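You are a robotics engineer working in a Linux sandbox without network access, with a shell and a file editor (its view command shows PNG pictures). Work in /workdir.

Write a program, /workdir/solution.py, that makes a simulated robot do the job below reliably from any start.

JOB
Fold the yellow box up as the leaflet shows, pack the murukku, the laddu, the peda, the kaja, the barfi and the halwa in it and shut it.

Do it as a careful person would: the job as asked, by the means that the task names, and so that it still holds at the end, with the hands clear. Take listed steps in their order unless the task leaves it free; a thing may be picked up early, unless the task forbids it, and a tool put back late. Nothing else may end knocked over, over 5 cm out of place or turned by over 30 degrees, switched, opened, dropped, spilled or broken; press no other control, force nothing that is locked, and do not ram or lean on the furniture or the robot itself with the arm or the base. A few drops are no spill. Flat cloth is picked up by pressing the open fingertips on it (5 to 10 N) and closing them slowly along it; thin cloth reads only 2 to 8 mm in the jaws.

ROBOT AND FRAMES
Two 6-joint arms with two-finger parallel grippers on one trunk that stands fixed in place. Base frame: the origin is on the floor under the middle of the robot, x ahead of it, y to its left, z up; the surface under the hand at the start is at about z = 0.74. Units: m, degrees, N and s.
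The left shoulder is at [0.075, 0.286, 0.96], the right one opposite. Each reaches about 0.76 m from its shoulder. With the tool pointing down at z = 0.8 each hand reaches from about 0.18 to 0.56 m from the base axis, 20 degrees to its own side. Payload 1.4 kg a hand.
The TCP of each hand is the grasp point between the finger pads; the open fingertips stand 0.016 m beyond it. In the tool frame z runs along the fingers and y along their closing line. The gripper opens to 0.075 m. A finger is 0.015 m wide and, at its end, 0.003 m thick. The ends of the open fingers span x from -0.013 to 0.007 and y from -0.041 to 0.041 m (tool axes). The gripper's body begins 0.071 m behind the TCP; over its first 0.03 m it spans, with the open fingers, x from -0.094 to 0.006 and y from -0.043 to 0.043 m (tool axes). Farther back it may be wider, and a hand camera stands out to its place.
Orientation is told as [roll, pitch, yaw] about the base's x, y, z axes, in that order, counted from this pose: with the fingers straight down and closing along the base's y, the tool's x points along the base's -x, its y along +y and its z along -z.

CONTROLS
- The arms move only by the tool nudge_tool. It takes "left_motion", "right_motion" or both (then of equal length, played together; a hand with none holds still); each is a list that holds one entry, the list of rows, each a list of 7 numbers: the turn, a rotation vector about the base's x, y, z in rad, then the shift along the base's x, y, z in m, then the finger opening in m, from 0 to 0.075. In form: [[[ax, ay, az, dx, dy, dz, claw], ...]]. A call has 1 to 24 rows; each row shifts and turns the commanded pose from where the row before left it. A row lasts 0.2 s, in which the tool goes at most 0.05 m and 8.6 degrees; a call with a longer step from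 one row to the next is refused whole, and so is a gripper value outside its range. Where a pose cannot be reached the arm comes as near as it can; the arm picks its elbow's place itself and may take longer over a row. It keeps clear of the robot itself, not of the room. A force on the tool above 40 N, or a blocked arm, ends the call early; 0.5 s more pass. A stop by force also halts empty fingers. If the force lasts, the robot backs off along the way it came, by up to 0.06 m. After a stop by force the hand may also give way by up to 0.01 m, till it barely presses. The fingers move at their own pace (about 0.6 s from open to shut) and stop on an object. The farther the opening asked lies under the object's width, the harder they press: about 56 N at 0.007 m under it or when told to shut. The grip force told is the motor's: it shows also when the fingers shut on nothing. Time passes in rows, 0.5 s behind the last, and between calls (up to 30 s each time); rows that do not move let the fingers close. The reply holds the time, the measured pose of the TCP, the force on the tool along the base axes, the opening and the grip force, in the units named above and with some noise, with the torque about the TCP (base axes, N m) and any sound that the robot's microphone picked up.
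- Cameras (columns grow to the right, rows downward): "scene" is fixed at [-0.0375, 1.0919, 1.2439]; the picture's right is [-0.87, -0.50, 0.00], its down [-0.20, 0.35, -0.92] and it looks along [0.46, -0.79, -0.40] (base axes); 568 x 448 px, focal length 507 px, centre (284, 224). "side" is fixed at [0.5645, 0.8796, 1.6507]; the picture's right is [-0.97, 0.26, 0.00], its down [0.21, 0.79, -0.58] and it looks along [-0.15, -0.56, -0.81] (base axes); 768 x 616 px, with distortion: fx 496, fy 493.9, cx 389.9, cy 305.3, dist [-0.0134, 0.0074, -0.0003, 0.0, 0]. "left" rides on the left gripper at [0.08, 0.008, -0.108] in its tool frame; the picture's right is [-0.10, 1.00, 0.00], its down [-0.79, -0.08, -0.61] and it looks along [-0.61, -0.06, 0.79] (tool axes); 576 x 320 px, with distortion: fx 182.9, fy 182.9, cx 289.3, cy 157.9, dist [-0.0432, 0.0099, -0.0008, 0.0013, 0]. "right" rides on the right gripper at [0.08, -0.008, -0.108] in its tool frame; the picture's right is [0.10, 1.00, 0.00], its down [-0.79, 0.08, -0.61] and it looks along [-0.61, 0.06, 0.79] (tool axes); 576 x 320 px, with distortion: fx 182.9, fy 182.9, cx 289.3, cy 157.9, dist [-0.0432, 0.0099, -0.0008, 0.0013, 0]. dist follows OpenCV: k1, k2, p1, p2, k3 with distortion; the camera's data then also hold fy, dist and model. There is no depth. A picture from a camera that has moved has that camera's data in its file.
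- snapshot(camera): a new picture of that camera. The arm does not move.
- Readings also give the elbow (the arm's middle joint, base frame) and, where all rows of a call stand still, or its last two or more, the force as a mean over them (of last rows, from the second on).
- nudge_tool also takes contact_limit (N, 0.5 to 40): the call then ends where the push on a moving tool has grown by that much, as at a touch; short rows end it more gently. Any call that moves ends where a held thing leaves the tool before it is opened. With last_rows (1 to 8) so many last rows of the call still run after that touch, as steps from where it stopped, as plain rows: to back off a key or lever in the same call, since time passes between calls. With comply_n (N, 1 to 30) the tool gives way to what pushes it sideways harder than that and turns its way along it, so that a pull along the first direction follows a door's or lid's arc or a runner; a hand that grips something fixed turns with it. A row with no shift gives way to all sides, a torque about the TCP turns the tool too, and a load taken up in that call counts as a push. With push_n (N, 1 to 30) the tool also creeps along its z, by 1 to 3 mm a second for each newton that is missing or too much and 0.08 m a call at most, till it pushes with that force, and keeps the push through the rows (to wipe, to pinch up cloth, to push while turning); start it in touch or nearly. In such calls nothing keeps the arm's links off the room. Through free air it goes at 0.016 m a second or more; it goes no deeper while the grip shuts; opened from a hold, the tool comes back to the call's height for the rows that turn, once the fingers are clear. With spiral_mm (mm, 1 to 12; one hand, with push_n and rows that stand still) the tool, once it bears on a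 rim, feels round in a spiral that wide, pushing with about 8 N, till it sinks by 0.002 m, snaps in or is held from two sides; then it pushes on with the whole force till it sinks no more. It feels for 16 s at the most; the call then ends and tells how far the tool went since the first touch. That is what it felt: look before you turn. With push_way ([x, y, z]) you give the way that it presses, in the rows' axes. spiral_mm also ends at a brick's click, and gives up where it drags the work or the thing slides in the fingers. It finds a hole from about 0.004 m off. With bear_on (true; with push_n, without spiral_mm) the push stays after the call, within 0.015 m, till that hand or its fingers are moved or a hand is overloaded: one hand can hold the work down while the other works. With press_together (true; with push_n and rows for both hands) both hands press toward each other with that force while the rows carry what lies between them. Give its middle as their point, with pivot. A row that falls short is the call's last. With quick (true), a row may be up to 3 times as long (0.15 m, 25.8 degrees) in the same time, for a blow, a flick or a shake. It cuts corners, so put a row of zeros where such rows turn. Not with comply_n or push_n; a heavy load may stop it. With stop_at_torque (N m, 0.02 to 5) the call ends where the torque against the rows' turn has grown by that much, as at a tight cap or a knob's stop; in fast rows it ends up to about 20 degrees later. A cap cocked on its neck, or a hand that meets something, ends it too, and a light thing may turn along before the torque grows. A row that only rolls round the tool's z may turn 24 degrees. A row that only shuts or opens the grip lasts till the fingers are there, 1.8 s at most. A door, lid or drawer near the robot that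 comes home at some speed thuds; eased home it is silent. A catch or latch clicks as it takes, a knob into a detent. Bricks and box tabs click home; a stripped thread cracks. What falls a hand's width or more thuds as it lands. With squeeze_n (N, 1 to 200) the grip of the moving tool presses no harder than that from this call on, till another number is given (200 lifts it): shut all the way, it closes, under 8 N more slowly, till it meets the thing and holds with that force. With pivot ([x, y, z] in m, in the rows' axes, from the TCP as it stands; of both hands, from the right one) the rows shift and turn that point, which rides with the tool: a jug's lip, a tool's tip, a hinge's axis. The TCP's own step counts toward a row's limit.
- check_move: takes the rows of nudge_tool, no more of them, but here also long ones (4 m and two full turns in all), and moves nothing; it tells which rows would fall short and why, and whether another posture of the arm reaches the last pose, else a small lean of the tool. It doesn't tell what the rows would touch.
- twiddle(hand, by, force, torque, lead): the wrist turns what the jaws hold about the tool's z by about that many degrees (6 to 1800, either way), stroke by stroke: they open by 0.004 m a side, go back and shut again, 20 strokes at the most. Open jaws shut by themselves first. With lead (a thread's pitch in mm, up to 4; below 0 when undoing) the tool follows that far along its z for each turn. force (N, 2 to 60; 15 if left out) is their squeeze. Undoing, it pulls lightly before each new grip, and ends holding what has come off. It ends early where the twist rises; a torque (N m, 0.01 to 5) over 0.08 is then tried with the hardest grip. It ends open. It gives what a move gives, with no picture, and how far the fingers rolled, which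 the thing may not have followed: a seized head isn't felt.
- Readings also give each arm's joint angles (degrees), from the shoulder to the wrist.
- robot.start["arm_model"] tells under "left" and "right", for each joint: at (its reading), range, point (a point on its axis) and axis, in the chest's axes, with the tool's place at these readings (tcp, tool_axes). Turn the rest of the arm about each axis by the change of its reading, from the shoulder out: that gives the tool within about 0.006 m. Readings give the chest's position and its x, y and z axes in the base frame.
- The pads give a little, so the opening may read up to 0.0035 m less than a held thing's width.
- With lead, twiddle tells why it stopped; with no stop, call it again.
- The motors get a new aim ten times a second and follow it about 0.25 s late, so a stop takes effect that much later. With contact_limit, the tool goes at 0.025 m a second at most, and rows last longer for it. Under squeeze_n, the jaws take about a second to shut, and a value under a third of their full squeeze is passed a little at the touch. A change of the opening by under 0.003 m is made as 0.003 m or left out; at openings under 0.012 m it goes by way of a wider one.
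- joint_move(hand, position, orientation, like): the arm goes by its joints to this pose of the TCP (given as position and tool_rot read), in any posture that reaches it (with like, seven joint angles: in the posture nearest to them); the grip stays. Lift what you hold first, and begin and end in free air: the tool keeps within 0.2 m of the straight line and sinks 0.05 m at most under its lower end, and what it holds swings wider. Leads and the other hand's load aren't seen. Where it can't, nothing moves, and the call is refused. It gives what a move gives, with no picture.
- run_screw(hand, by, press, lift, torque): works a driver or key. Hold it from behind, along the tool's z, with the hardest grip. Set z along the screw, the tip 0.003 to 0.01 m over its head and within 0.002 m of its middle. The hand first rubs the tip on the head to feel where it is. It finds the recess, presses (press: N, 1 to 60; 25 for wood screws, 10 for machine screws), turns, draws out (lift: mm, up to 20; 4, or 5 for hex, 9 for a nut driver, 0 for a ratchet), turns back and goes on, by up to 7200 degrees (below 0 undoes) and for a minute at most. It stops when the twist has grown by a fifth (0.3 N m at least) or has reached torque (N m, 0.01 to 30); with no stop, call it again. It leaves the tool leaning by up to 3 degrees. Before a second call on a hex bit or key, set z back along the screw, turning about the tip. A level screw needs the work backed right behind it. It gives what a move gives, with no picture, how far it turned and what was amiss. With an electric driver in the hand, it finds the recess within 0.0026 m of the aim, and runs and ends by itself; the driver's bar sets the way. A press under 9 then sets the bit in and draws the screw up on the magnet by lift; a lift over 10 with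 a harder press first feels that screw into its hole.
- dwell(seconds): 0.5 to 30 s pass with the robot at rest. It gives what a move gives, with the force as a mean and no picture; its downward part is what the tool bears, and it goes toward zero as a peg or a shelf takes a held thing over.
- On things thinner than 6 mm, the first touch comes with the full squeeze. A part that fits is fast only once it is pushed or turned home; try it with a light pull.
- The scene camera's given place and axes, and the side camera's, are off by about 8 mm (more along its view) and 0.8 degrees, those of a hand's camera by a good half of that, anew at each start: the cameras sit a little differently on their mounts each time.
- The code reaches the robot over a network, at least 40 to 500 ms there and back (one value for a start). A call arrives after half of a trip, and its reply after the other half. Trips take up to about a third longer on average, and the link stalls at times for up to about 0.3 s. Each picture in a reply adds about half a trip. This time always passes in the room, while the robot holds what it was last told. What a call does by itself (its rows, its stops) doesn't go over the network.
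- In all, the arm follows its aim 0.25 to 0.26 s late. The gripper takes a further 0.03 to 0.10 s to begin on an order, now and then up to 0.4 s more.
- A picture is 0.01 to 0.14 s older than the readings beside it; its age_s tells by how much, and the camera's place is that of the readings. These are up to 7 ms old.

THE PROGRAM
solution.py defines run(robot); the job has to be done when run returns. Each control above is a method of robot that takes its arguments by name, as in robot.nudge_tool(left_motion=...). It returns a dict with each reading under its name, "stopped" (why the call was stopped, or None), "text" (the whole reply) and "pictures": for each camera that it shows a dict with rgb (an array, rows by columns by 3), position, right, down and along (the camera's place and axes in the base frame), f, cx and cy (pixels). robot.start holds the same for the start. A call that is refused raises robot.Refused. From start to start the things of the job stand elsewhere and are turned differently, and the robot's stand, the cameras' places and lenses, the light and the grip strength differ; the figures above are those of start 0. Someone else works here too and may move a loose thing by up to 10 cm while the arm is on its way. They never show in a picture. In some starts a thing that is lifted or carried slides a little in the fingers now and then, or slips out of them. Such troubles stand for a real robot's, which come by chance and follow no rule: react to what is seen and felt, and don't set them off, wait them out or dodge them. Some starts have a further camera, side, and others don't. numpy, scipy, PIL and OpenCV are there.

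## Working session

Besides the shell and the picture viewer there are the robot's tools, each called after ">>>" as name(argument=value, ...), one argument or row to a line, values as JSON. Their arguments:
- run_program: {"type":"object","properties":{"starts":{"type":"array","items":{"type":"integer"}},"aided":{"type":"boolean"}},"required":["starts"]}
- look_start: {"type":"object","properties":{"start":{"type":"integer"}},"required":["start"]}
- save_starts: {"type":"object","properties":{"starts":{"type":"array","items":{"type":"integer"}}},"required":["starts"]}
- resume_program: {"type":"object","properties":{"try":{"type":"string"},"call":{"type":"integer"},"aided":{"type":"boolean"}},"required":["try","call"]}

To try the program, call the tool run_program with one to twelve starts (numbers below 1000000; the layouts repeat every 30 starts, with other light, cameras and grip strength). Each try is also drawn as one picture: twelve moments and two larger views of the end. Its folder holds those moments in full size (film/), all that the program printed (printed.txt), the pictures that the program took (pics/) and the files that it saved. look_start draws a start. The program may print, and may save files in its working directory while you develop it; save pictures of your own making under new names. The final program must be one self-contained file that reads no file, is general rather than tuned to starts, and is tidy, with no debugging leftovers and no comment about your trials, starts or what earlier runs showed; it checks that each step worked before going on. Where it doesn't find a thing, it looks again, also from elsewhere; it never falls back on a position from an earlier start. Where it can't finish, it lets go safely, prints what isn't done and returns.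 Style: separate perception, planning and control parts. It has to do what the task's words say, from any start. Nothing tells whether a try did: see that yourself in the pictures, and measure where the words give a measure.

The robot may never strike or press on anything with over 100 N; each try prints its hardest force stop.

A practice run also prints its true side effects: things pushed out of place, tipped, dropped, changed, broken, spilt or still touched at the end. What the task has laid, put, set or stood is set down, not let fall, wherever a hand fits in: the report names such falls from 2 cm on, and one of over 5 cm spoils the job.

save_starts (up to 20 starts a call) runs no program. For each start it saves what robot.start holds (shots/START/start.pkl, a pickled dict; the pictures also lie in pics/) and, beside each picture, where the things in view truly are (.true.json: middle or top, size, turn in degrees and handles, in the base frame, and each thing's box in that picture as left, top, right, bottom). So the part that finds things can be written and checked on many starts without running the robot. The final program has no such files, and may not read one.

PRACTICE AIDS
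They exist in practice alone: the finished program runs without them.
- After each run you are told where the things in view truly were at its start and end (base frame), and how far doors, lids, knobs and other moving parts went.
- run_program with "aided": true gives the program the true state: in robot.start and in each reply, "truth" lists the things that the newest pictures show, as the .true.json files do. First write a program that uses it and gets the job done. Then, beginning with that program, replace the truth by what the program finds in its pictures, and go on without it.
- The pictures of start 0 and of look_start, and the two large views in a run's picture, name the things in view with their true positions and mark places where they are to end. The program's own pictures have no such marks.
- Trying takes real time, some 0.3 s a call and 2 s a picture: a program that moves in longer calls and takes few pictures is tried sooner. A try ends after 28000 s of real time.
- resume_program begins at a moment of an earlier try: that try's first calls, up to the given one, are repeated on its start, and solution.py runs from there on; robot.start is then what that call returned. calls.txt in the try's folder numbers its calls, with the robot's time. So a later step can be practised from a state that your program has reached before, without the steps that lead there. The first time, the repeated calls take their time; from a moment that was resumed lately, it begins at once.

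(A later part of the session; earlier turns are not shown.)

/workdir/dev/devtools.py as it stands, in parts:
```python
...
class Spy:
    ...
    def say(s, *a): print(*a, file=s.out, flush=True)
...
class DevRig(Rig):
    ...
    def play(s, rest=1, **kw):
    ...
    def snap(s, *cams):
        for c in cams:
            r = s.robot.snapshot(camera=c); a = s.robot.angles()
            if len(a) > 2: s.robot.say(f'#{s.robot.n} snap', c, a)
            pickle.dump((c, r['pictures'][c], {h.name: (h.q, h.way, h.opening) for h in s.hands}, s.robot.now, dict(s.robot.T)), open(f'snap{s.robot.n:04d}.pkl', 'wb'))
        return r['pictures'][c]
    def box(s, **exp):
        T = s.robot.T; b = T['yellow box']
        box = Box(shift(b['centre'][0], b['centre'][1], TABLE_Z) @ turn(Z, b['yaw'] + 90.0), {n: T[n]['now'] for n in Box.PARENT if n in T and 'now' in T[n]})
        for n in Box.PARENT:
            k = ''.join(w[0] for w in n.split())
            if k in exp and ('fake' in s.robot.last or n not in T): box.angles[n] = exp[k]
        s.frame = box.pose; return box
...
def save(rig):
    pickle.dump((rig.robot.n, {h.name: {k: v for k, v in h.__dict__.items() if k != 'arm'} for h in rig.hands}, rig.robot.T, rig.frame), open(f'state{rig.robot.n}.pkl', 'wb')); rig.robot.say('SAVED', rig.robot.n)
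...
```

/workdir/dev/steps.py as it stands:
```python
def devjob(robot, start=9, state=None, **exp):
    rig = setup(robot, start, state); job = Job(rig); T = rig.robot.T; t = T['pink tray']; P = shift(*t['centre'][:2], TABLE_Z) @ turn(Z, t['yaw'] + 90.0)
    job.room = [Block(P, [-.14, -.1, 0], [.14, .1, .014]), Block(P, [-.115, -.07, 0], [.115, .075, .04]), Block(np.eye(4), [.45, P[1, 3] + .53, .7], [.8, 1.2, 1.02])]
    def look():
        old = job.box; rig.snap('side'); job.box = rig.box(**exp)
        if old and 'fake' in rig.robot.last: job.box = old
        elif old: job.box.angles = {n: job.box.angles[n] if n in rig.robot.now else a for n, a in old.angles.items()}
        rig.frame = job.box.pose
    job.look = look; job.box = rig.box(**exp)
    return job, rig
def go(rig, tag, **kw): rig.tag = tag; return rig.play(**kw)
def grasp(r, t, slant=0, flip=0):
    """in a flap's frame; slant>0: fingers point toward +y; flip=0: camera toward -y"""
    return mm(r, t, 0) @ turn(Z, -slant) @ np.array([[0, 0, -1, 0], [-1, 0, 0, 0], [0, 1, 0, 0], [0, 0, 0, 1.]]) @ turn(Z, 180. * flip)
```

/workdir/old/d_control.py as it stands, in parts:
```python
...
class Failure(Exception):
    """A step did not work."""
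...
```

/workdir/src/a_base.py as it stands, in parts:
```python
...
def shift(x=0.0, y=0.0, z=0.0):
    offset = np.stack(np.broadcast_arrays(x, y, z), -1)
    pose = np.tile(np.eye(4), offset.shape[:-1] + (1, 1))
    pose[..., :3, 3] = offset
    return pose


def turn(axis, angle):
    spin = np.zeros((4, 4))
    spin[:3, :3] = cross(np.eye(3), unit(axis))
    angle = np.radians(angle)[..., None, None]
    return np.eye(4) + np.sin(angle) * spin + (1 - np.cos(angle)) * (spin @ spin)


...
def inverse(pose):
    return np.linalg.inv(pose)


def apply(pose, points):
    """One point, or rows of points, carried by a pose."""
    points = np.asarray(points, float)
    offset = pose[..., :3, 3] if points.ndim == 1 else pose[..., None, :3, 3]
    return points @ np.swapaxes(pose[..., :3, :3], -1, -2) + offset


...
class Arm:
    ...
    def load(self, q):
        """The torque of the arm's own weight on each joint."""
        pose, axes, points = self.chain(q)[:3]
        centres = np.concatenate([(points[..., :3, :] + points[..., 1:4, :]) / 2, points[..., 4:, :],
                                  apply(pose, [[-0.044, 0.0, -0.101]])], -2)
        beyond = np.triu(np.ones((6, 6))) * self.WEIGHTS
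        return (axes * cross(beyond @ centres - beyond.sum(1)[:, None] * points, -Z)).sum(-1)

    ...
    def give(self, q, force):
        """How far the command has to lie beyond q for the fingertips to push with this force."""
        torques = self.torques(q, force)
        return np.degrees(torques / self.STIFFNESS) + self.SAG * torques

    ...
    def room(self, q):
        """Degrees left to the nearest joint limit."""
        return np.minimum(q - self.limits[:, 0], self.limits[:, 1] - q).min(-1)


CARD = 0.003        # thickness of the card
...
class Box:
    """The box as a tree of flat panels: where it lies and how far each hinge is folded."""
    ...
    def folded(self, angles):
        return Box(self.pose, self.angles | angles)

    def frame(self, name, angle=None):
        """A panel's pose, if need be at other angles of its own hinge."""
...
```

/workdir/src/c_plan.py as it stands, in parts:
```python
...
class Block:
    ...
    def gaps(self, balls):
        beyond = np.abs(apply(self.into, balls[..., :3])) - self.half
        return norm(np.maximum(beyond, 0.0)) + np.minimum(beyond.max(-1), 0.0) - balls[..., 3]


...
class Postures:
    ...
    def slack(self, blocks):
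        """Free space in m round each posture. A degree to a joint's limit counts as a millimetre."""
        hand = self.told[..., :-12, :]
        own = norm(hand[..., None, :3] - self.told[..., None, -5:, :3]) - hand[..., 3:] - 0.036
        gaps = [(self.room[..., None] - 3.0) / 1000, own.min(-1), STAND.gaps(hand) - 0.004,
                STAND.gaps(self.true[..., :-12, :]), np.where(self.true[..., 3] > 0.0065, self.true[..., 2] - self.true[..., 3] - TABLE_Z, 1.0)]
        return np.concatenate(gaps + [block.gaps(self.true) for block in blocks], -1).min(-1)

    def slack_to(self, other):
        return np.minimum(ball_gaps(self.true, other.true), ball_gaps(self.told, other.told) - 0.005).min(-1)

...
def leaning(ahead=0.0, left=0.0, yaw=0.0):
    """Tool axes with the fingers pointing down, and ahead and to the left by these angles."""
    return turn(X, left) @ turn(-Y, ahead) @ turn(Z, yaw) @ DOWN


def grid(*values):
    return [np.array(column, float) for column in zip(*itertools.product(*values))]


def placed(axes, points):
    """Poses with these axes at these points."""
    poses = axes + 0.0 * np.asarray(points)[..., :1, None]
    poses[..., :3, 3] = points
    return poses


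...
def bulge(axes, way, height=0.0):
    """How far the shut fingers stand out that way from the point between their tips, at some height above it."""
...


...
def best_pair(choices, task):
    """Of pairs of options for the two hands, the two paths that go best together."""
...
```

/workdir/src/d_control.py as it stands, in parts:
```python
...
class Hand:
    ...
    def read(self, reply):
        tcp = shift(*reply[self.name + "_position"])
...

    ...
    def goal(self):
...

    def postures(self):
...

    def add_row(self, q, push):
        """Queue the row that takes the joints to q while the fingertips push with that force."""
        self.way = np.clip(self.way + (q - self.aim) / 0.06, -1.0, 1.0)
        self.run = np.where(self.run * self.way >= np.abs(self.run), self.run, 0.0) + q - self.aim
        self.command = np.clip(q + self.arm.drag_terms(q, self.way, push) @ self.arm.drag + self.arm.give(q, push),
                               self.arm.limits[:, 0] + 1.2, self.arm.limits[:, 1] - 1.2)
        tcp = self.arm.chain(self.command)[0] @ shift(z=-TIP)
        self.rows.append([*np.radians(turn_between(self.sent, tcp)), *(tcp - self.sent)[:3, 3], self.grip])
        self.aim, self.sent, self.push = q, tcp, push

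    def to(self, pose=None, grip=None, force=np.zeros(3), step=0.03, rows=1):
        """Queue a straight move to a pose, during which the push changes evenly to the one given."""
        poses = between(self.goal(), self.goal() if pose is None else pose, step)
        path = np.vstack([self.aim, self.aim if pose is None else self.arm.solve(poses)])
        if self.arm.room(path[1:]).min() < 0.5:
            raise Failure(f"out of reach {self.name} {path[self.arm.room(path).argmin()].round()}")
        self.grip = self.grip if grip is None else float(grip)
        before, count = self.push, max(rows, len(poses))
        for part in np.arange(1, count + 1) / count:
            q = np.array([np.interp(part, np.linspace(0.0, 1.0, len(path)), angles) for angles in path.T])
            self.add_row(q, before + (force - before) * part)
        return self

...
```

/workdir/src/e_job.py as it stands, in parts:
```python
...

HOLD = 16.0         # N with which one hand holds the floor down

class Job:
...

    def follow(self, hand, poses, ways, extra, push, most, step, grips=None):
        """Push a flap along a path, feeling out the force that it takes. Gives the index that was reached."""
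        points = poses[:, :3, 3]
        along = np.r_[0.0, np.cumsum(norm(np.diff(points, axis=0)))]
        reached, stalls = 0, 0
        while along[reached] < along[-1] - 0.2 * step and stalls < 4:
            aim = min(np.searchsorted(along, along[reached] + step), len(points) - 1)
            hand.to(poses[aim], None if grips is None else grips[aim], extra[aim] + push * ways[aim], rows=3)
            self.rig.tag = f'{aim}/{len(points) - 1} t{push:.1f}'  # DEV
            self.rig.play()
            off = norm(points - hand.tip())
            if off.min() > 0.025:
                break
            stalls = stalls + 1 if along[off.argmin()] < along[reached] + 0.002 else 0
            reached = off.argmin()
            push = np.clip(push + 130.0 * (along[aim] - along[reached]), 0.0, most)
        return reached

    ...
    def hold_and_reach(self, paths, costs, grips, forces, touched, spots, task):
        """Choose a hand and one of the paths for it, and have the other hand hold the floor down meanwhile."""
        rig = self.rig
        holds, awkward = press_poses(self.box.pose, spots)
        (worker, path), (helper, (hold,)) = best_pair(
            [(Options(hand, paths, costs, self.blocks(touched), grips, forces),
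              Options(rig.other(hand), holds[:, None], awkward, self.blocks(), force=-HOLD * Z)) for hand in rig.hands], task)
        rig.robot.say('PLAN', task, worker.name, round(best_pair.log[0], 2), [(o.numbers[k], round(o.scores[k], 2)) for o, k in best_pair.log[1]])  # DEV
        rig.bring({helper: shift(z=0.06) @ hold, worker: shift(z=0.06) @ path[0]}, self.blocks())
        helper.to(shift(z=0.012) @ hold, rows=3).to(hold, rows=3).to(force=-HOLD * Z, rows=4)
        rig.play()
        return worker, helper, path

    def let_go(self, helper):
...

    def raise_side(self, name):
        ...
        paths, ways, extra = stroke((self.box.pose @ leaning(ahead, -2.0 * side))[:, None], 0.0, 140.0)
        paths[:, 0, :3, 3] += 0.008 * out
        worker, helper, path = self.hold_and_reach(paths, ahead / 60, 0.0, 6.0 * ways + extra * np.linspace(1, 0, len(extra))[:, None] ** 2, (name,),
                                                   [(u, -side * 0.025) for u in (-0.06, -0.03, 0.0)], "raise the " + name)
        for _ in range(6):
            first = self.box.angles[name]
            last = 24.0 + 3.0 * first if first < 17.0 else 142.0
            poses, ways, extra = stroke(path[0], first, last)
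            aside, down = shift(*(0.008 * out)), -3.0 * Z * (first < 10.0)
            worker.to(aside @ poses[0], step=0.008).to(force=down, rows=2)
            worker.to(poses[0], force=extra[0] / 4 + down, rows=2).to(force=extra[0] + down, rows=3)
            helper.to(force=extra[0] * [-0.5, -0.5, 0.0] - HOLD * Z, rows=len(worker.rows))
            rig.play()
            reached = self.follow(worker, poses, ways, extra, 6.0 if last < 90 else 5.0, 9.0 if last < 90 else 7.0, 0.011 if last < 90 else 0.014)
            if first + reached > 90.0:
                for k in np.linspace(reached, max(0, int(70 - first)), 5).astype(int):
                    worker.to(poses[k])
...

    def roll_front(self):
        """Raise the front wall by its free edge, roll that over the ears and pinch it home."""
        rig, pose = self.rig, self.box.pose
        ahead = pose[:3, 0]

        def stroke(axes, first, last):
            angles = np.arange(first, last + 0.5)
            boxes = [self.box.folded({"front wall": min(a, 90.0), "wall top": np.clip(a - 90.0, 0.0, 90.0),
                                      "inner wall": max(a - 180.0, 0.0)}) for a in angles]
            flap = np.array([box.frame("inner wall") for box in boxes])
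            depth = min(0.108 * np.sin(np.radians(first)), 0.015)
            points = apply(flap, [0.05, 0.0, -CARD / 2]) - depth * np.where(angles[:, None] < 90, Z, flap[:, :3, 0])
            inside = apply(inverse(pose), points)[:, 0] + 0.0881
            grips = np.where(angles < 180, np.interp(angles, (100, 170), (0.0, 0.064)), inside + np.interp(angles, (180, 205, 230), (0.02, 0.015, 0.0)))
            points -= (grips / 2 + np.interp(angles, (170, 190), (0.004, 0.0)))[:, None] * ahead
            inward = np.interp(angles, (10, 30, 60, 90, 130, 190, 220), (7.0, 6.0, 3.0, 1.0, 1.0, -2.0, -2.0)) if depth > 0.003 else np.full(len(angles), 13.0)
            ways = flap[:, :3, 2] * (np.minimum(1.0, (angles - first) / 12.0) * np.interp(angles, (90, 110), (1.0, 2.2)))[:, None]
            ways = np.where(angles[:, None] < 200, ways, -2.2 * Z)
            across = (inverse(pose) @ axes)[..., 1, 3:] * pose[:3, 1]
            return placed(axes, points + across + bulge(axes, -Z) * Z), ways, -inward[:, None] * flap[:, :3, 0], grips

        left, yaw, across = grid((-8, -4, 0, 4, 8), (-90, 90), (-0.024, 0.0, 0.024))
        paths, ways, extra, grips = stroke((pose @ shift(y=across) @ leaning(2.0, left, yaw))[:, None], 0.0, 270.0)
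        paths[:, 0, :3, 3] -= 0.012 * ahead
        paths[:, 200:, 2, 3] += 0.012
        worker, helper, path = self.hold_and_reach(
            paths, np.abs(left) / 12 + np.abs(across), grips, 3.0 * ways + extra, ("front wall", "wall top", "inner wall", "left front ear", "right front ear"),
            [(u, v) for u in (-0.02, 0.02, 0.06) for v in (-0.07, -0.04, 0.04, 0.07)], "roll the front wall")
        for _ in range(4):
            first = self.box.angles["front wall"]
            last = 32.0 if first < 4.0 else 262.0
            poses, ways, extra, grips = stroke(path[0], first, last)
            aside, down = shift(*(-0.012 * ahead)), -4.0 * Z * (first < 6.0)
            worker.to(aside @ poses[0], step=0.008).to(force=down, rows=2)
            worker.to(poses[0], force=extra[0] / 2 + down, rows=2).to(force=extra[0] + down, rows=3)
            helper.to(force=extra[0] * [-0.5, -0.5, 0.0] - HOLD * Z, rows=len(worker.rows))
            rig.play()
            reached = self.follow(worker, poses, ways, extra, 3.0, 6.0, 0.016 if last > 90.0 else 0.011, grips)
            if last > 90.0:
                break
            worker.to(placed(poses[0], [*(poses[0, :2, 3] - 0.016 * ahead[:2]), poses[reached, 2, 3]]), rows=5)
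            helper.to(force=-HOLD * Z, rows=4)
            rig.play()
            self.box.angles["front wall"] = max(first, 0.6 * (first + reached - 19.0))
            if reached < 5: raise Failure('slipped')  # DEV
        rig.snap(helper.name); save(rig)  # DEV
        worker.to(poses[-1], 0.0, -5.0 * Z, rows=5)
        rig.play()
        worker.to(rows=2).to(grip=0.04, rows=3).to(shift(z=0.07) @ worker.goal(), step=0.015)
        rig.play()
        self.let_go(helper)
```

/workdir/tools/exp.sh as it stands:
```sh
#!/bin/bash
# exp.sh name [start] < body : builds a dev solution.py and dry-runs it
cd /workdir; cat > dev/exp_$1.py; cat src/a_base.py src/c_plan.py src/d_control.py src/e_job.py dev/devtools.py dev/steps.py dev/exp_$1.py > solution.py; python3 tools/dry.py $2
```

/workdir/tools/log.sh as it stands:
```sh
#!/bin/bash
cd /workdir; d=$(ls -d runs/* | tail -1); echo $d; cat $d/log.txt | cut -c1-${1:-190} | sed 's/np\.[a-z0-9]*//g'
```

```bash
cd /workdir
python3 - <<'E'
s=open('src/e_job.py').read()
s=s.replace("HOLD = 16.0 ","HOLD = 15.0 ")
s=s.replace("helper.to(shift(z=0.012) @ hold, rows=3).to(hold, rows=3).to(force=-HOLD * Z, rows=4)","helper.to(shift(z=0.012) @ hold, rows=3).to(shift(z=-0.004) @ hold, rows=4).to(rows=1)\n        helper.to(force=-3.0 * Z, rows=2).to(shift(z=-0.001) @ hold, force=-HOLD * Z, rows=4)")
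s=s.replace("-3.0 * Z * (first < 10.0)","-5.0 * Z * (first < 5.0)").replace("-4.0 * Z * (first < 6.0)","-6.0 * Z * (first < 2.0)")
s=s.replace("np.full(len(angles), 13.0)","np.full(len(angles), 9.0)")
s=s.replace("last = 32.0 if first < 4.0 else 262.0","last = 32.0 + 3.0 * first if first < 10.0 else 262.0").replace("0.6 * (first + reached - 19.0)","0.6 * (first + reached - 24.0)")
s=s.replace("self.follow(worker, poses, ways, extra, 3.0, 6.0,","self.follow(worker, poses, ways, extra, 2.3, 5.0,").replace("(angles - first) / 12.0)","(angles - first) / 18.0)")
open('src/e_job.py','w').write(s)
E
tools/exp.sh 12 <<'E'
@guarded
def run(robot):
    job, rig = devjob(robot, state='021_start9/state153.pkl'); L, R = rig.hands; job.look()
    job.roll_front(); job.look(); save(rig)
E
```

```text
calls 43
```

>>> resume_program(
  try="021_start9",
  call=153,
  aided=true,
)

```text
start 9: the program ran to its end; ended at 381 s after 32 calls; force stops 0; side effects: snack box is still touched; snack box inner is still touched; picture: runs/024_start9/film.png
truly, at the start (base frame, m): yellow box middle [0.363, 0.128, 0.741], turned -82.0 degrees; murukku middle [0.351, -0.092, 0.753], turned -106.0 degrees; yellow box inside top [0.364, 0.128, 0.743], turned -82.0 degrees; laddu middle [0.349, -0.181, 0.761], turned -99.0 degrees; peda middle [0.437, -0.093, 0.753], turned -92.0 degrees; kaja middle [0.435, -0.183, 0.753], turned -85.0 degrees; barfi middle [0.523, -0.095, 0.753], turned -78.0 degrees; halwa middle [0.521, -0.185, 0.754], turned -71.0 degrees; yellow box right front ear middle [0.267, -0.008, 0.741], turned to -0.0 degrees (shut 90.0, open 0.0); yellow box front wall middle [0.251, 0.113, 0.741], turned to -0.0 degrees (shut 90.0, open 0.0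); yellow box wall top middle [0.223, 0.109, 0.741], turned to -0.0 degrees (shut 90.0, open 0.0); yellow box inner wall middle [0.195, 0.105, 0.741], turned to -0.0 degrees (shut 90.0, open 0.0); yellow box right side middle [0.379, 0.006, 0.741], turned to 0.0 degrees (shut 90.0, open 0.0); pink tray middle [0.436, -0.138, 0.747], turned -91.0 degrees; dishcloth middle [0.356, -0.447, 0.759], its own corners [[0.314, -0.424, 0.741], [0.311, -0.503, 0.747], [0.453, -0.494, 0.742], [0.5, -0.372, 0.741]], 27% lying open; yellow box left front ear middle [0.235, 0.234, 0.741], turned to -0.0 degrees (shut 90.0, open 0.0)
truly, at the end (base frame, m): yellow box middle [0.442, 0.129, 0.741], turned -90.0 degrees; murukku middle [0.351, -0.092, 0.753], turned -106.0 degrees; yellow box inside top [0.444, 0.129, 0.743], turned -90.0 degrees; laddu middle [0.349, -0.181, 0.761], turned -99.0 degrees; peda middle [0.437, -0.093, 0.753], turned -92.0 degrees; kaja middle [0.435, -0.183, 0.753], turned -85.0 degrees; barfi middle [0.523, -0.095, 0.753], turned -78.0 degrees; halwa middle [0.521, -0.185, 0.754], turned -71.0 degrees; yellow box inner wall middle [0.389, 0.128, 0.81], turned to 13.9 degrees (shut 90.0, open 0.0); yellow box wall top middle [0.365, 0.128, 0.795], turned to 37.3 degrees (shut 90.0, open 0.0); yellow box right front ear middle [0.381, 0.045, 0.771], turned to 136.4 degrees (shut 90.0, open 0.0); yellow box right side middle [0.443, 0.026, 0.766], turned to 76.2 degrees (shut 90.0, open 0.0); yellow box front wall middle [0.359, 0.128, 0.767], turned to 97.9 degrees (shut 90.0, open 0.0); yellow box left front ear middle [0.372, 0.21, 0.775], turned to 117.3 degrees (shut 90.0, open 0.0); yellow box right back ear middle [0.533, 0.053, 0.773], turned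 to 75.8 degrees (shut 90.0, open 0.0); yellow box left side middle [0.442, 0.234, 0.765], turned to 69.1 degrees (shut 90.0, open 0.0)
truly, parts that move: yellow box right front ear turns from 90 (shut) to 0 (open) degrees: -0 at the start, -0 to 136.5 on the way, 136.4 at the end; yellow box front wall turns from 90 (shut) to 0 (open) degrees: -0 at the start, -0 to 97.9 on the way, 97.9 at the end; yellow box wall top turns from 90 (shut) to 0 (open) degrees: -0 at the start, -0.7 to 37.3 on the way, 37.3 at the end; yellow box inner wall turns from 90 (shut) to 0 (open) degrees: -0 at the start, -0.4 to 13.9 on the way, 13.9 at the end; yellow box right side turns from 90 (shut) to 0 (open) degrees: 0 at the start, 0 to 80.3 on the way, 76.2 at the end; yellow box left front ear turns from 90 (shut) to 0 (open) degrees: -0 at the start, -0 to 117.3 on the way, 117.3 at the end; yellow box left back ear turns from 90 (shut) to 0 (open) degrees: 70.2 at the start, 70.2 to 70.2 on the way, 70.2 at the end; yellow box back wall turns from 90 (shut) to 0 (open) degrees: 0 at the start, 0 to 0 on the way, 0 at the end
FAIL left hand out of reach, approached as far as the arm can: row 3 (row 3: the arm would meet the other arm; short by 0.006 m and 0.0 degrees)
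```

```bash
cd /workdir && tools/log.sh
```

```text
runs/024_start9
#154 snap side | 440,129,1 y1 t0 iw=1.2 lbe=70 ls=69 rbe=76 rfe=81
PLAN roll the front wall left 2.4 [((14), (0.98)), ((457), (0.91))]
#155 bring l -146,254,210 e 3,-2,2 1d F 2,-1,2 g0 | lfe=70 rs=80 
#156 bring r -20,-40,65 e 1,0,-0 0d F -3,-2,1 g0 |  
#157 bring l -210,24,60 e 3,0,-2 0d F -1,1,0 g0 |  
#158 hold_and_reach r -20,-40,4 e 3,1,-2 1d F 3,2,9 g0 | 440,130,0 y1 t0 
#159 roll_front l -198,24,0 e 3,-3,-2 1d F -9,-0,2 g0 r -20,-40,4 e 2,2,-2 1d F 4,-0,10 g0 | 441,129,0 y1 t0 iw=0.7 
#160 6/32 t2.3 l -198,24,11 e 4,-2,1 1d F -7,1,-2 g0 | fw=5.2 iw=2.9 wt=3.4 
#161 13/32 t2.1 l -196,24,24 e 5,-2,1 1d F -8,-1,-1 g0 | fw=8.8 iw=6.4 wt=7.2 
#162 20/32 t1.8 l -192,24,37 e 7,-2,1 2d F -8,-0,-1 g0 | fw=12.7 iw=9.6 wt=10.6 
#163 28/32 t1.3 l -186,24,51 e 8,-2,-2 2d F -6,-0,0 g0 | fw=18.0 iw=11.3 wt=12.5 
#164 32/32 t1.1 l -183,24,57 e 8,-2,-1 2d F -6,-1,0 g0 | fw=22.5 
#165 roll_front l -214,24,57 e 9,-2,-0 2d F 1,-1,-1 g0 r -20,-40,4 e 3,0,-2 1d F 2,0,9 g0 | fw=4.2 iw=0 wt=-0.7 
#166 roll_front l -198,24,0 e 4,-2,1 1d F -7,0,1 g0 r -20,-40,4 e 2,1,-2 1d F 4,0,11 g0 | 442,129,0 y0 t0 fw=4.1 
#167 6/42 t2.3 l -197,24,11 e 4,-2,1 1d F -6,-1,-1 g0 | fw=9.5 wt=0.7 
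#168 13/42 t2.1 l -194,24,24 e 4,-2,2 1d F -6,-1,-0 g0 | fw=13.8 iw=3.3 wt=3.9 
#169 21/42 t1.6 l -188,24,38 e 5,-2,1 1d F -5,0,-2 g0 | fw=18.4 iw=6.0 wt=6.9 
#170 28/42 t1.3 l -182,24,50 e 5,-2,0 1d F -4,-0,-1 g0 | fw=23.1 iw=8.0 wt=9.1 
#171 36/42 t0.8 l -173,24,62 e 3,-1,-3 1d F -3,0,-1 g0 | fw=29 
#172 42/42 t0.8 l -165,24,70 e 0,-2,-4 1d F -3,0,-2 g0 | fw=34 
#173 roll_front l -214,24,69 e 5,-3,-2 1d F 2,-1,-1 g0 r -20,-40,4 e 4,1,-2 1d F 1,2,11 g0 | fw=10.4 iw=0 wt=0 
#174 roll_front l -196,24,10 e 4,-4,1 1d F -8,0,1 g0 r -20,-40,4 e 3,1,-2 1d F 3,-0,10 g0 | fw=10.2 
#175 9/249 t2.3 l -191,24,26 e 3,-3,2 1d F -6,-0,-0 g0 | fw=18.4 iw=1.4 wt=1.9 
#176 20/249 t1.8 l -182,24,44 e 3,-3,2 1d F -5,-0,0 g0 | fw=26 iw=4.7 wt=5.4 
#177 31/249 t1.3 l -169,24,60 e -0,-3,-2 1d F -4,-0,-0 g0 | fw=32 iw=6.6 wt=7.6 
#178 39/249 t1.6 l -158,24,71 e -3,-3,-2 1d F -5,0,1 g0 | fw=38 iw=7.7 wt=8.8 
#179 46/249 t2.1 l -147,24,78 e -3,-3,-1 1d F -3,0,1 g0 | fw=45 
#180 53/249 t2.5 l -136,24,84 e -4,-3,1 1d F -6,1,1 g0 | fw=52 iw=8.0 lfe=72 wt=9.0 
#181 60/249 t3.0 l -123,24,89 e -3,-3,2 1d F -5,1,4 g0 | fw=60 iw=8.1 lfe=76 rfe=82 wt=9.2 
#182 68/249 t3.3 l -109,24,93 e 1,-4,4 1d F -4,1,3 g0 | fw=71 iw=7.9 lfe=81 rfe=85 rs=79 wt=8.8 
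#183 79/249 t3.0 l -91,24,94 e 5,-5,2 2d F -3,2,0 g0 | fw=83 iw=7.0 lfe=87 rfe=88 rs=78 wt=7.9 
#184 125/249 t2.5 l -78,24,82 e 7,-5,3 2d F -3,2,5 g35 | fw=96 iw=13.6 lfe=107 ls=68 rfe=124 rs=77 wt=23.9 
```

```bash
cd /workdir && python3 - <<'E'
s=open('src/d_control.py').read()
s=s.replace("""        self.way = np.clip(self.way + (q - self.aim) / 0.06, -1.0, 1.0)
""","""        self.way = np.clip(self.way + (q - self.aim + 0.2 * self.arm.give(q, push - self.push)) / 0.06, -1.0, 1.0)
""")
open('src/d_control.py','w').write(s)
s=open('src/e_job.py').read()
s=s.replace("to(shift(z=-0.004) @ hold, rows=4).to(rows=1)","to(shift(z=-0.003) @ hold, rows=4).to(rows=1)").replace(".to(shift(z=-0.001) @ hold, force=-HOLD * Z, rows=4)",".to(force=-HOLD * Z, rows=4)").replace("HOLD = 15.0 ","HOLD = 14.0 ")
s=s.replace("(-0.024, 0.0, 0.024))","(-0.054, -0.024, 0.0, 0.024, 0.054))").replace("np.full(len(angles), 9.0)","np.full(len(angles), 8.0)")
s=s.replace("[(u, v) for u in (-0.02, 0.02, 0.06) for v in (-0.07, -0.04, 0.04, 0.07)]","[(u, v) for u in (-0.02, 0.02) for v in (-0.065, -0.045, -0.025, 0.025, 0.045, 0.065)]")
s=s.replace("[(o.numbers[k], round(o.scores[k], 2)) for o, k in best_pair.log[1]])","[(o.numbers[k], round(o.scores[k], 2)) for o, k in best_pair.log[1]], 'gap', (best_pair.log[1][0][0].postures[best_pair.log[1][0][1]].slack_to(best_pair.log[1][1][0].postures[best_pair.log[1][1][1]]) * 1000).round(), 'hold', (inverse(self.box.pose) @ hold)[:3, 2:].T.round(2).tolist())")
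open('src/e_job.py','w').write(s)
E
tools/exp.sh 13 <<'E'
@guarded
def run(robot):
    job, rig = devjob(robot, state='021_start9/state153.pkl'); L, R = rig.hands; job.look(); b = job.box; room = job.room[:2]; job.room = []
    def stop(*a): raise Failure('ok')
    rig.bring = stop
    for x in (0.42, 0.45):
        for y in (0.04, 0.13, 0.22):
            for a in (-15, 0, 15):
                job.box = Box(shift(x, y, .74) @ turn(Z, a), b.angles); rig.robot.say(x, y, a)
                try: job.roll_front()
                except Failure: pass
E
sed -z 's/\nPLAN roll the front wall//g' /tmp/dry/log.txt | sed 's/np\.[a-z0-9]*//g'
```

```text
calls 0
0.42 0.04 -15 left 2.69 [((29), (0.7)), ((306), (0.98))] gap [ 98. 109.  78.  52.  58.  57.  48.  39.  41.] hold [[0.0, 0.0, -1.0], [0.02, -0.07, 0.0]]
0.42 0.04 0 left 2.06 [((14), (0.12)), ((390), (0.96))] gap [94. 64. 46. 31. 24. 26. 30. 31. 30.] hold [[0.0, 0.24, -0.97], [0.02, -0.06, 0.0]]
0.42 0.04 15 right 2.5 [((25), (0.6)), ((803), (0.95))] gap [56. 64. 47. 34. 26. 23. 24. 22. 27.] hold [[0.26, -0.23, -0.94], [0.02, 0.06, 0.01]]
0.42 0.13 -15 left 2.94 [((28), (0.98)), ((384), (0.96))] gap [85. 94. 64. 32. 35. 42. 43. 32. 35.] hold [[0.0, 0.24, -0.97], [-0.02, -0.06, 0.0]]
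0.42 0.13 0 left 2.36 [((24), (0.47)), ((475), (0.9))] gap [98. 83. 74. 51. 41. 37. 38. 41. 38.] hold [[0.0, 0.45, -0.89], [0.02, -0.04, 0.01]]
0.42 0.13 15 right 2.3 [((35), (0.35)), ((209), (0.98))] gap [56. 65. 46. 30. 24. 26. 27. 30. 30.] hold [[0.0, -0.24, -0.97], [-0.02, 0.06, 0.0]]
0.42 0.22 -15 left 2.87 [((28), (0.98)), ((469), (0.9))] gap [105. 107.  85.  54.  46.  50.  48.  34.  39.] hold [[0.0, 0.45, -0.89], [-0.02, -0.05, 0.01]]
0.42 0.22 0 left 2.39 [((29), (0.48)), ((960), (0.91))] gap [56. 69. 62. 43. 35. 35. 39. 32. 34.] hold [[0.26, 0.23, -0.94], [-0.02, -0.06, 0.01]]
0.42 0.22 15
0.45 0.04 -15 left 2.91 [((24), (0.95)), ((390), (0.96))] gap [104.  83.  64.  40.  28.  27.  31.  34.  31.] hold [[0.0, 0.24, -0.97], [0.02, -0.07, 0.0]]
0.45 0.04 0 left 2.6 [((24), (0.95)), ((379), (0.93))] gap [57. 50. 41. 25. 16. 17. 21. 13. 16.] hold [[0.0, 0.24, -0.97], [0.02, -0.04, 0.0]]
0.45 0.04 15 right 2.88 [((25), (0.95)), ((803), (0.95))] gap [56. 63. 50. 36. 27. 25. 26. 24. 27.] hold [[0.26, -0.23, -0.94], [0.02, 0.07, 0.01]]
0.45 0.13 -15 left 2.94 [((28), (0.98)), ((384), (0.96))] gap [87. 91. 62. 32. 35. 42. 43. 32. 35.] hold [[0.0, 0.24, -0.97], [-0.02, -0.06, 0.0]]
0.45 0.13 0 left 2.83 [((24), (0.95)), ((1051), (0.89))] gap [63. 71. 74. 59. 46. 40. 31. 36. 35.] hold [[0.26, 0.44, -0.86], [0.02, -0.04, 0.01]]
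0.45 0.13 15 left 2.83 [((24), (0.95)), ((1051), (0.89))] gap [57. 47. 47. 41. 34. 28. 29. 28. 25.] hold [[0.26, 0.44, -0.86], [0.02, -0.04, 0.01]]
0.45 0.22 -15 left 2.87 [((27), (1.0)), ((1063), (0.87))] gap [102.  93.  68.  35.  27.  31.  34.  34.  35.] hold [[0.26, 0.44, -0.86], [0.02, -0.04, 0.01]]
0.45 0.22 0 left 2.83 [((29), (0.95)), ((1045), (0.89))] gap [60. 76. 87. 60. 46. 45. 50. 34. 37.] hold [[0.26, 0.44, -0.86], [-0.02, -0.05, 0.01]]
0.45 0.22 15 left 2.37 [((14), (0.61)), ((1639), (0.8))] gap [58. 68. 64. 51. 45. 30. 24. 23. 28.] hold [[0.5, 0.39, -0.77], [0.02, -0.04, 0.01]]
```

```bash
cd /workdir && python3 - <<'E'
s=open('src/e_job.py').read()
a=s.index("    def roll_front")
t='''    def roll_front(self):
        """Raise the front wall by its free edge, roll that over the ears and pinch it home."""
        rig, pose, span = self.rig, self.box.pose, 0.058
        ahead = pose[:3, 0]

        def stroke(axes, first, last, grips):
            """The path of the hand while the three hinges' angles add up from first to last."""
            angles = np.arange(first, last + 0.5)
            walls = np.interp(angles, (0, 80, 120, 150, 185), (0, 80, 97, 97, 88))
            flap = np.array([self.box.folded({"front wall": wall, "wall top": min(a - wall, 90.0), "inner wall": max(a - wall - 90.0, 0.0)})
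                            .frame("inner wall") for a, wall in zip(angles, walls)])
            depth = min(0.108 * np.sin(np.radians(first)), 0.018)
            across = (inverse(pose) @ axes)[..., 1, 3:]
            points = (apply(flap, [0.05, 0.0, -CARD / 2]) + 0.003 * (np.abs(across) > 0.036) * flap[:, :3, 0] + across * pose[:3, 1]
                      - depth * np.where(angles[:, None] < 90, Z, flap[:, :3, 0]))
            points -= (grips / 2 + np.interp(angles, (170, 190), (0.004, 0.0)))[:, None] * ahead
            inward = np.interp(angles, (10, 40, 70, 130, 170, 220), (8.0, 5.0, 1.0, 1.0, 2.0, -2.0)) if depth > 0.003 else np.full(len(angles), 8.0)
            ways = flap[:, :3, 2] * (np.minimum(1.0, (angles - first) / (18.0 + 0.6 * first)) * np.interp(angles, (90, 125), (1.0, 2.4)))[:, None]
            return placed(axes, points + bulge(axes, -Z) * Z), ways, -inward[:, None] * flap[:, :3, 0]

        left, yaw, across = grid((-4, 0, 4), (-90, 90), (-0.054, -0.024, 0.0, 0.024, 0.054))
        grips = span * (np.arange(241) > 40)
        paths, ways, extra = stroke((pose @ shift(y=across) @ leaning(2.0, left, yaw))[:, None], 0.0, 240.0, grips)
        paths[:, 0, :3, 3] -= 0.012 * ahead
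        paths[:, 200:, 2, 3] += 0.012
        worker, helper, path = self.hold_and_reach(
            paths, np.abs(left) / 12 + np.abs(across), grips, 3.0 * ways + extra * np.linspace(1, 0, len(extra))[:, None] ** 3,
            ("front wall", "wall top", "inner wall", "left front ear", "right front ear"),
            [(u, v) for u in (-0.02, 0.02) for v in (-0.065, -0.045, -0.025, 0.025, 0.045, 0.065)], "roll the front wall")
        for _ in range(6):
            first = self.box.angles["front wall"]
            last, grip = (32.0, 0.0) if first < 3.0 else (80.0, 0.0) if first < 20.0 else (240.0, span)
            poses, ways, extra = stroke(path[0], first, last, grip)
            aside, down = shift(*(-0.012 * ahead)), -6.0 * Z * (first < 2.0)
            worker.to(aside @ poses[0], grip, step=0.01).to(force=down, rows=2)
            worker.to(poses[0], force=extra[0] / 2 + down, rows=2).to(force=extra[0] + down, rows=3)
            helper.to(force=extra[0] * [-0.4, -0.4, 0.0] - HOLD * Z, rows=len(worker.rows))
            rig.play()
            reached = self.follow(worker, poses, ways, extra, 2.3, 4.0, 0.016 if last > 40.0 else 0.012)
            if grip:
                break
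            worker.to(placed(poses[0], [*(poses[0, :2, 3] - 0.016 * ahead[:2]), poses[reached, 2, 3]]), rows=5)
            helper.to(force=-HOLD * Z, rows=4)
            rig.play()
            self.box.angles["front wall"] = max(first, 0.6 * (first + reached - 24.0))
            if reached < 5: raise Failure('slipped')  # DEV
        rig.snap(helper.name); save(rig)  # DEV
        self.pinch_home(worker)
        self.let_go(helper)

    def pinch_home(self, worker):
        rig = self.rig
        place = apply(inverse(self.box.pose), worker.goal()[:3, 3])
        worker.to(placed(worker.goal(), apply(self.box.pose, [-0.083, place[1], 0.02])), 0.0, -2.0 * Z, rows=5)
        rig.play(3, squeeze_n=16.0)
        worker.to(rows=2).to(grip=0.04, rows=3).to(shift(z=0.07) @ worker.goal(), step=0.015)
        rig.play()
'''
s=s[:a]+t
s=s.replace("def follow(self, hand, poses, ways, extra, push, most, step, grips=None):","def follow(self, hand, poses, ways, extra, push, most, step):").replace("hand.to(poses[aim], None if grips is None else grips[aim], extra[aim]","hand.to(poses[aim], None, extra[aim]")
open('src/e_job.py','w').write(s)
E
cp dev/exp_12.py /tmp/e.py; tools/exp.sh 12 < /tmp/e.py
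```

```text
calls 41
```

>>> resume_program(
  try="021_start9",
  call=153,
  aided=true,
)

```text
start 9: the program ran to its end; ended at 362 s after 22 calls; force stops 0; side effects: snack box is still touched; picture: runs/025_start9/film.png
truly, at the start (base frame, m): yellow box middle [0.363, 0.128, 0.741], turned -82.0 degrees; murukku middle [0.351, -0.092, 0.753], turned -106.0 degrees; yellow box inside top [0.364, 0.128, 0.743], turned -82.0 degrees; laddu middle [0.349, -0.181, 0.761], turned -99.0 degrees; peda middle [0.437, -0.093, 0.753], turned -92.0 degrees; kaja middle [0.435, -0.183, 0.753], turned -85.0 degrees; barfi middle [0.523, -0.095, 0.753], turned -78.0 degrees; halwa middle [0.521, -0.185, 0.754], turned -71.0 degrees; yellow box right front ear middle [0.267, -0.008, 0.741], turned to -0.0 degrees (shut 90.0, open 0.0); yellow box front wall middle [0.251, 0.113, 0.741], turned to -0.0 degrees (shut 90.0, open 0.0); yellow box wall top middle [0.223, 0.109, 0.741], turned to -0.0 degrees (shut 90.0, open 0.0); yellow box inner wall middle [0.195, 0.105, 0.741], turned to -0.0 degrees (shut 90.0, open 0.0); yellow box right side middle [0.379, 0.006, 0.741], turned to 0.0 degrees (shut 90.0, open 0.0); pink tray middle [0.436, -0.138, 0.747], turned -91.0 degrees; dishcloth middle [0.356, -0.447, 0.759], its own corners [[0.314, -0.424, 0.741], [0.311, -0.503, 0.747], [0.453, -0.494, 0.742], [0.5, -0.372, 0.741]], 27% lying open; yellow box left front ear middle [0.235, 0.234, 0.741], turned to -0.0 degrees (shut 90.0, open 0.0)
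truly, at the end (base frame, m): yellow box middle [0.445, 0.13, 0.741], turned -91.0 degrees; murukku middle [0.351, -0.092, 0.753], turned -106.0 degrees; yellow box inside top [0.447, 0.13, 0.743], turned -91.0 degrees; laddu middle [0.349, -0.181, 0.761], turned -99.0 degrees; peda middle [0.437, -0.093, 0.753], turned -92.0 degrees; kaja middle [0.435, -0.183, 0.753], turned -85.0 degrees; barfi middle [0.523, -0.095, 0.753], turned -78.0 degrees; halwa middle [0.521, -0.185, 0.754], turned -71.0 degrees; yellow box right side middle [0.444, 0.029, 0.767], turned to 80.3 degrees (shut 90.0, open 0.0); yellow box right back ear middle [0.535, 0.055, 0.771], turned to 75.8 degrees (shut 90.0, open 0.0); yellow box inner wall middle [0.28, 0.131, 0.768], turned to 0.1 degrees (shut 90.0, open 0.0); yellow box right front ear middle [0.357, 0.058, 0.772], turned to 80.9 degrees (shut 90.0, open 0.0); yellow box back wall middle [0.558, 0.128, 0.741], turned to 0.0 degrees (shut 90.0, open 0.0); yellow box wall top middle [0.307, 0.131, 0.759], turned to -0.1 degrees (shut 90.0, open 0.0); yellow box front wall middle [0.334, 0.131, 0.75], turned to 18.4 degrees (shut 90.0, open 0.0); yellow box left front ear middle [0.353, 0.211, 0.775], turned to 70.0 degrees (shut 90.0, open 0.0)
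truly, parts that move: yellow box right front ear turns from 90 (shut) to 0 (open) degrees: -0 at the start, -0 to 81 on the way, 80.9 at the end; yellow box front wall turns from 90 (shut) to 0 (open) degrees: -0 at the start, -0 to 48.4 on the way, 18.4 at the end; yellow box wall top turns from 90 (shut) to 0 (open) degrees: -0 at the start, -0.8 to 10.7 on the way, -0.1 at the end; yellow box inner wall turns from 90 (shut) to 0 (open) degrees: -0 at the start, -0.5 to 9.6 on the way, 0.1 at the end; yellow box right side turns from 90 (shut) to 0 (open) degrees: 0 at the start, 0 to 80.3 on the way, 80.3 at the end; yellow box left front ear turns from 90 (shut) to 0 (open) degrees: -0 at the start, -0 to 70.1 on the way, 70 at the end; yellow box left back ear turns from 90 (shut) to 0 (open) degrees: 70.2 at the start, 70.2 to 70.2 on the way, 70.2 at the end; yellow box back wall turns from 90 (shut) to 0 (open) degrees: 0 at the start, 0 to 0 on the way, 0 at the end
FAIL stopped in row 6 (left hand): the arm was blocked (arm near the robot's body); the commanded pose is now the measured one
```

```bash
cd /workdir && tools/log.sh 260
```

```text
runs/025_start9
#154 snap side | 440,129,1 y1 t0 iw=1.2 lbe=70 ls=69 rbe=76 rfe=81
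PLAN roll the front wall left 2.83 [((14), (0.95)), ((1051), (0.89))] gap [64. 73. 79. 73. 59. 40. 31. 31. 38.] hold [[0.26, 0.44, -0.86], [0.02, -0.04, 0.01]]
#155 bring l -146,254,210 e 3,-2,1 0d F 2,-1,2 g0 | lfe=70 rs=80 
#156 bring r 20,-45,66 e 4,1,-0 1d F -3,-3,1 g0 |  
#157 bring l -213,54,60 e 3,0,-2 0d F -1,1,1 g0 |  
#158 hold_and_reach r 20,-45,3 e 4,1,2 1d F 1,-0,14 g0 | 441,129,0 y1 t0 
#159 roll_front l -201,54,0 e 2,-2,-1 0d F -8,2,0 g0 r 20,-45,3 e 5,1,2 1d F 4,-0,14 g0 | 442,129,0 y1 t0 wt=0.6 
#160 7/32 t2.3 l -201,54,14 e 7,-0,3 1d F -6,0,-1 g0 | 443,129,0 y0 t0 fw=6.1 iw=3.7 wt=4.2 
#161 16/32 t1.8 l -197,54,31 e 9,0,2 2d F -6,-0,-0 g0 | fw=11.1 iw=7.4 wt=8.2 
#162 25/32 t1.3 l -192,54,47 e 10,1,1 2d F -4,0,-1 g0 | fw=17.3 iw=9.6 wt=10.7 
#163 32/32 t0.5 l -185,54,59 e 10,1,-2 2d F -4,0,-2 g0 | fw=22.8 
#164 roll_front l -217,54,59 e 1,1,-0 0d F 2,-0,-2 g0 r 20,-45,3 e 5,2,1 2d F -2,-1,12 g0 | fw=4.2 iw=0 wt=-0.8 
#165 roll_front l -201,54,0 e 7,-5,2 1d F -8,1,-0 g0 r 20,-45,3 e 7,1,2 2d F 3,-1,14 g0 | 445,129,0 y-1 t0 fw=4.1 
#166 9/75 t2.3 l -198,54,18 e 9,-5,2 2d F -7,-0,-1 g0 | fw=10.8 iw=1.4 wt=1.8 
#167 20/75 t1.8 l -192,54,38 e 9,-4,2 2d F -4,-1,-1 g0 | fw=17.5 iw=5.5 wt=6.2 
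#168 32/75 t1.0 l -180,54,58 e 8,-5,-1 2d F -4,-1,-2 g0 | fw=25 iw=8.0 wt=9.1 
#169 43/75 t0.5 l -166,54,74 e 4,-5,-4 1d F -2,-0,-2 g0 | fw=34 
#170 52/75 t0.5 l -152,54,84 e 0,-5,-4 1d F -2,1,-0 g0 | fw=41 iw=7.9 wt=9.0 
#171 60/75 t0.8 l -139,54,92 e -3,-4,-2 1d F -4,1,-1 g0 | fw=48 iw=7.7 wt=8.5 
#172 67/75 t1.3 l -127,54,97 e 7,-8,-0 2d F -2,1,-1 g0 | fw=18.4 iw=0 wt=0 
#173 75/75 t0.5 l -112,54,101 e 2,-6,-1 1d F -1,-0,0 g0 |  
#174 roll_front l -217,54,101 e 2,-1,-0 1d F 1,-2,0 g0 r 20,-45,3 e 5,2,1 2d F -1,-0,12 g0 | 445,130,0 y-1 t0 
```

```bash
cd /workdir && python3 -c "
from PIL import Image
im=Image.open('runs/025_start9/film.png'); im=im.crop((0,600,1280,1000)).point(lambda v:min(255,int(255*(v/255)**0.6))); im.save('view/a.png')"; tail -3 runs/025_start9/calls.txt; cat tools/body.py | head -20; python3 - <<'E'
import pickle
o=pickle.load(open('/workdir/runs/017_start9/probe.pkl','rb'))
import re,collections
print(collections.Counter(re.sub(r'[-0-9.]+','#',x[4])[:150] for x in o).most_common(6))
E
```

```text
173 358.4 s nudge_tool
174 360.3 s nudge_tool
175 362.2 s nudge_tool
import pickle,sys
exec(open('/workdir/src/a_base.py').read()); exec(open('/workdir/src/d_control.py').read())
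sys.path.insert(0,'/workdir/tools'); from rect import proj
ims=[]
for s,cam,n in eval(sys.argv[1]):
    d=pickle.load(open(f'/workdir/shots/{s}/start.pkl','rb')); p=d['pictures'][cam]; h=Hand(n,d)
    if s in(0,9):
        e = pickle.load(open(f'/workdir/dev/cal{s}.pkl','rb'))[0][n].copy(); i = [0, 1, 2, 3, 4, 5, 9, 10, 14, 15, 16]; e[i] = np.degrees(e[i]); h.arm.errors = e
    P=h.pose(); c=proj(p,apply(P,[-0.02,0,-0.14])); dist=norm(P[:3,3]-p['position']); k=dist/p['f']*1500
    M=np.array([[k,0,260-k*c[0]],[0,k,290-k*c[1]]]); im=cv2.warpAffine(p['rgb'][...,::-1],M,(520,580),flags=cv2.INTER_CUBIC); im=(255*(im/255.)**0.55).astype(np.uint8)
    for z in np.arange(0,-0.31,-0.05):
        for a,b,col in (([-.15,0,z],[.1,0,z],(0,0,255)),([-.044,-.05,z],[-.044,.05,z],(0,255,0))):
            for t in np.linspace(0,1,6 if col[2] else 3):
                q=proj(p,apply(P,np.array(a)*(1-t)+np.array(b)*t))-0.5; cv2.circle(im,tuple((M@[*q,1]).astype(int)),2,col,-1)
    v=P[:3,:3].T@unit(p['position']-P[:3,3]); cv2.putText(im,f'{s} {cam} {v.round(2)} {dist:.2f}',(3,14),0,0.5,(0,0,255),1); ims.append(im)
cv2.imwrite('/workdir/view/a.png',np.hstack(ims))
[('every row is in reach', 45), ("left hand would fall short: row #, # (row #: the arm would meet the robot's body; short by # m and # degrees; no clear posture reaches the last pose f", 11), ('left hand would fall short: row # (row #: the arm would meet the other arm; short by # m and # degrees; another posture of the arm reaches the last po', 10), ("left hand would fall short: row #, #, # (row #: the arm would meet the robot's body; short by # m and # degrees; no clear posture reaches the last pos", 10), ('left hand would fall short: row #, #, #, #, # (row #: the arm would meet the other arm; short by # m and # degrees; another posture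 of the arm reaches', 9), ('left hand would fall short: row #, #, #, #, #, # (row #: the arm would meet the other arm; short by # m and # degrees; another posture of the arm reac', 8)]
```

View /workdir/view/a.png

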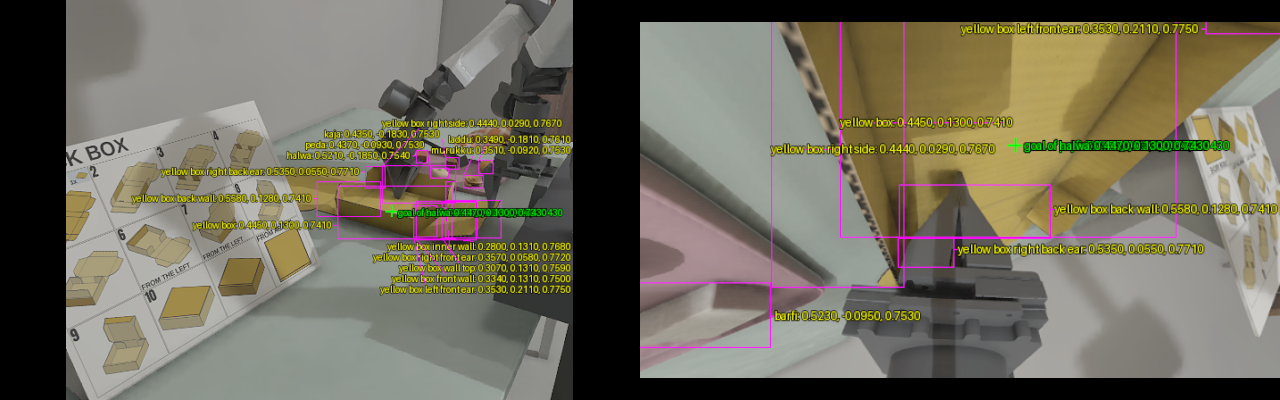

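```bash
cd /workdir && python3 - <<'E'
s=open('src/d_control.py').read()
s=s.replace("""        self.grip = self.grip if grip is None else float(grip)
        before, count = self.push, max(rows, len(poses))
        for part in np.arange(1, count + 1) / count:
""","""        before, opening, count = self.push, self.grip, max(rows, len(poses))
        for part in np.arange(1, count + 1) / count:
            if grip is not None:
                self.grip = float(grip if pose is None else opening * (1.0 - part) + grip * part)
""")
open('src/d_control.py','w').write(s)
s=open('src/e_job.py').read()
s=s.replace("""            walls = np.interp(angles, (0, 80, 120, 150, 185), (0, 80, 97, 97, 88))
            flap = np.array([self.box.folded({"front wall": wall, "wall top": min(a - wall, 90.0), "inner wall": max(a - wall - 90.0, 0.0)})
                            .frame("inner wall") for a, wall in zip(angles, walls)])
""","""            knees = np.interp(angles, (102, 125, 150, 185, 270), (17, 28, 53, 97, 182))
            knees = knees if first > 90 else np.minimum(knees, 0.5 * (angles - first))
            tops = np.interp(knees, (0, 26, 103), (0, 13, 90))
            flap = self.box.folded({"front wall": angles - knees, "wall top": tops, "inner wall": knees - tops}).frame("inner wall")
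""")
s=s.replace("(10, 40, 70, 130, 170, 220), (8.0, 5.0, 1.0, 1.0, 2.0, -2.0)","(25, 55, 85, 130, 170, 220), (8.0, 5.0, 1.0, 1.0, 2.0, -2.0)")
s=s.replace("(angles - first) / (18.0 + 0.6 * first)) * np.interp(angles, (90, 125), (1.0, 2.4))","(angles - first) / (30.0 + 0.6 * first)) * np.interp(angles, (102, 125), (1.0, 2.4))")
s=s.replace("np.arange(241) > 40","np.arange(241) > 85")
s=s.replace("""            last, grip = (32.0, 0.0) if first < 3.0 else (80.0, 0.0) if first < 20.0 else (240.0, span)
            poses, ways, extra = stroke(path[0], first, last, grip)
""","""            last = 40.0 + 4.0 * first if first < 9.0 else 100.0
            poses, ways, extra = stroke(path[0], first, last, 0.0)
""").replace("worker.to(aside @ poses[0], grip, step=0.01)","worker.to(aside @ poses[0], step=0.01)").replace("0.016 if last > 40.0 else 0.012)\n            if grip:","0.016)\n            if last > 90.0:")
s=s.replace("""0.6 * (first + reached - 24.0))
            if reached < 5: raise Failure('slipped')  # DEV
""","""0.6 * (first + reached - 33.0))
            self.look()
        poses, ways, extra = stroke(path[0], 100.0, 240.0, span)
        worker.to(poses[0], span, worker.push, rows=5)
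        helper.to(force=-HOLD * Z, rows=5)
        rig.play()
        save(rig)  # DEV
        self.follow(worker, poses, ways, extra, 2.5, 4.0, 0.012)
""")
s=s.replace("def stroke(axes, first, last, grips):","def stroke(axes, first, last, grips):").replace("points -= (grips / 2 + np.interp","points -= (grips / 2 + np.interp")
open('src/e_job.py','w').write(s)
s=open('src/c_plan.py').read()
s=s.replace("STAND.gaps(hand) - 0.004","STAND.gaps(hand) - 0.012")
open('src/c_plan.py','w').write(s)
E
cp dev/exp_12.py /tmp/e.py; tools/exp.sh 12 < /tmp/e.py
```

```text
calls 47
```

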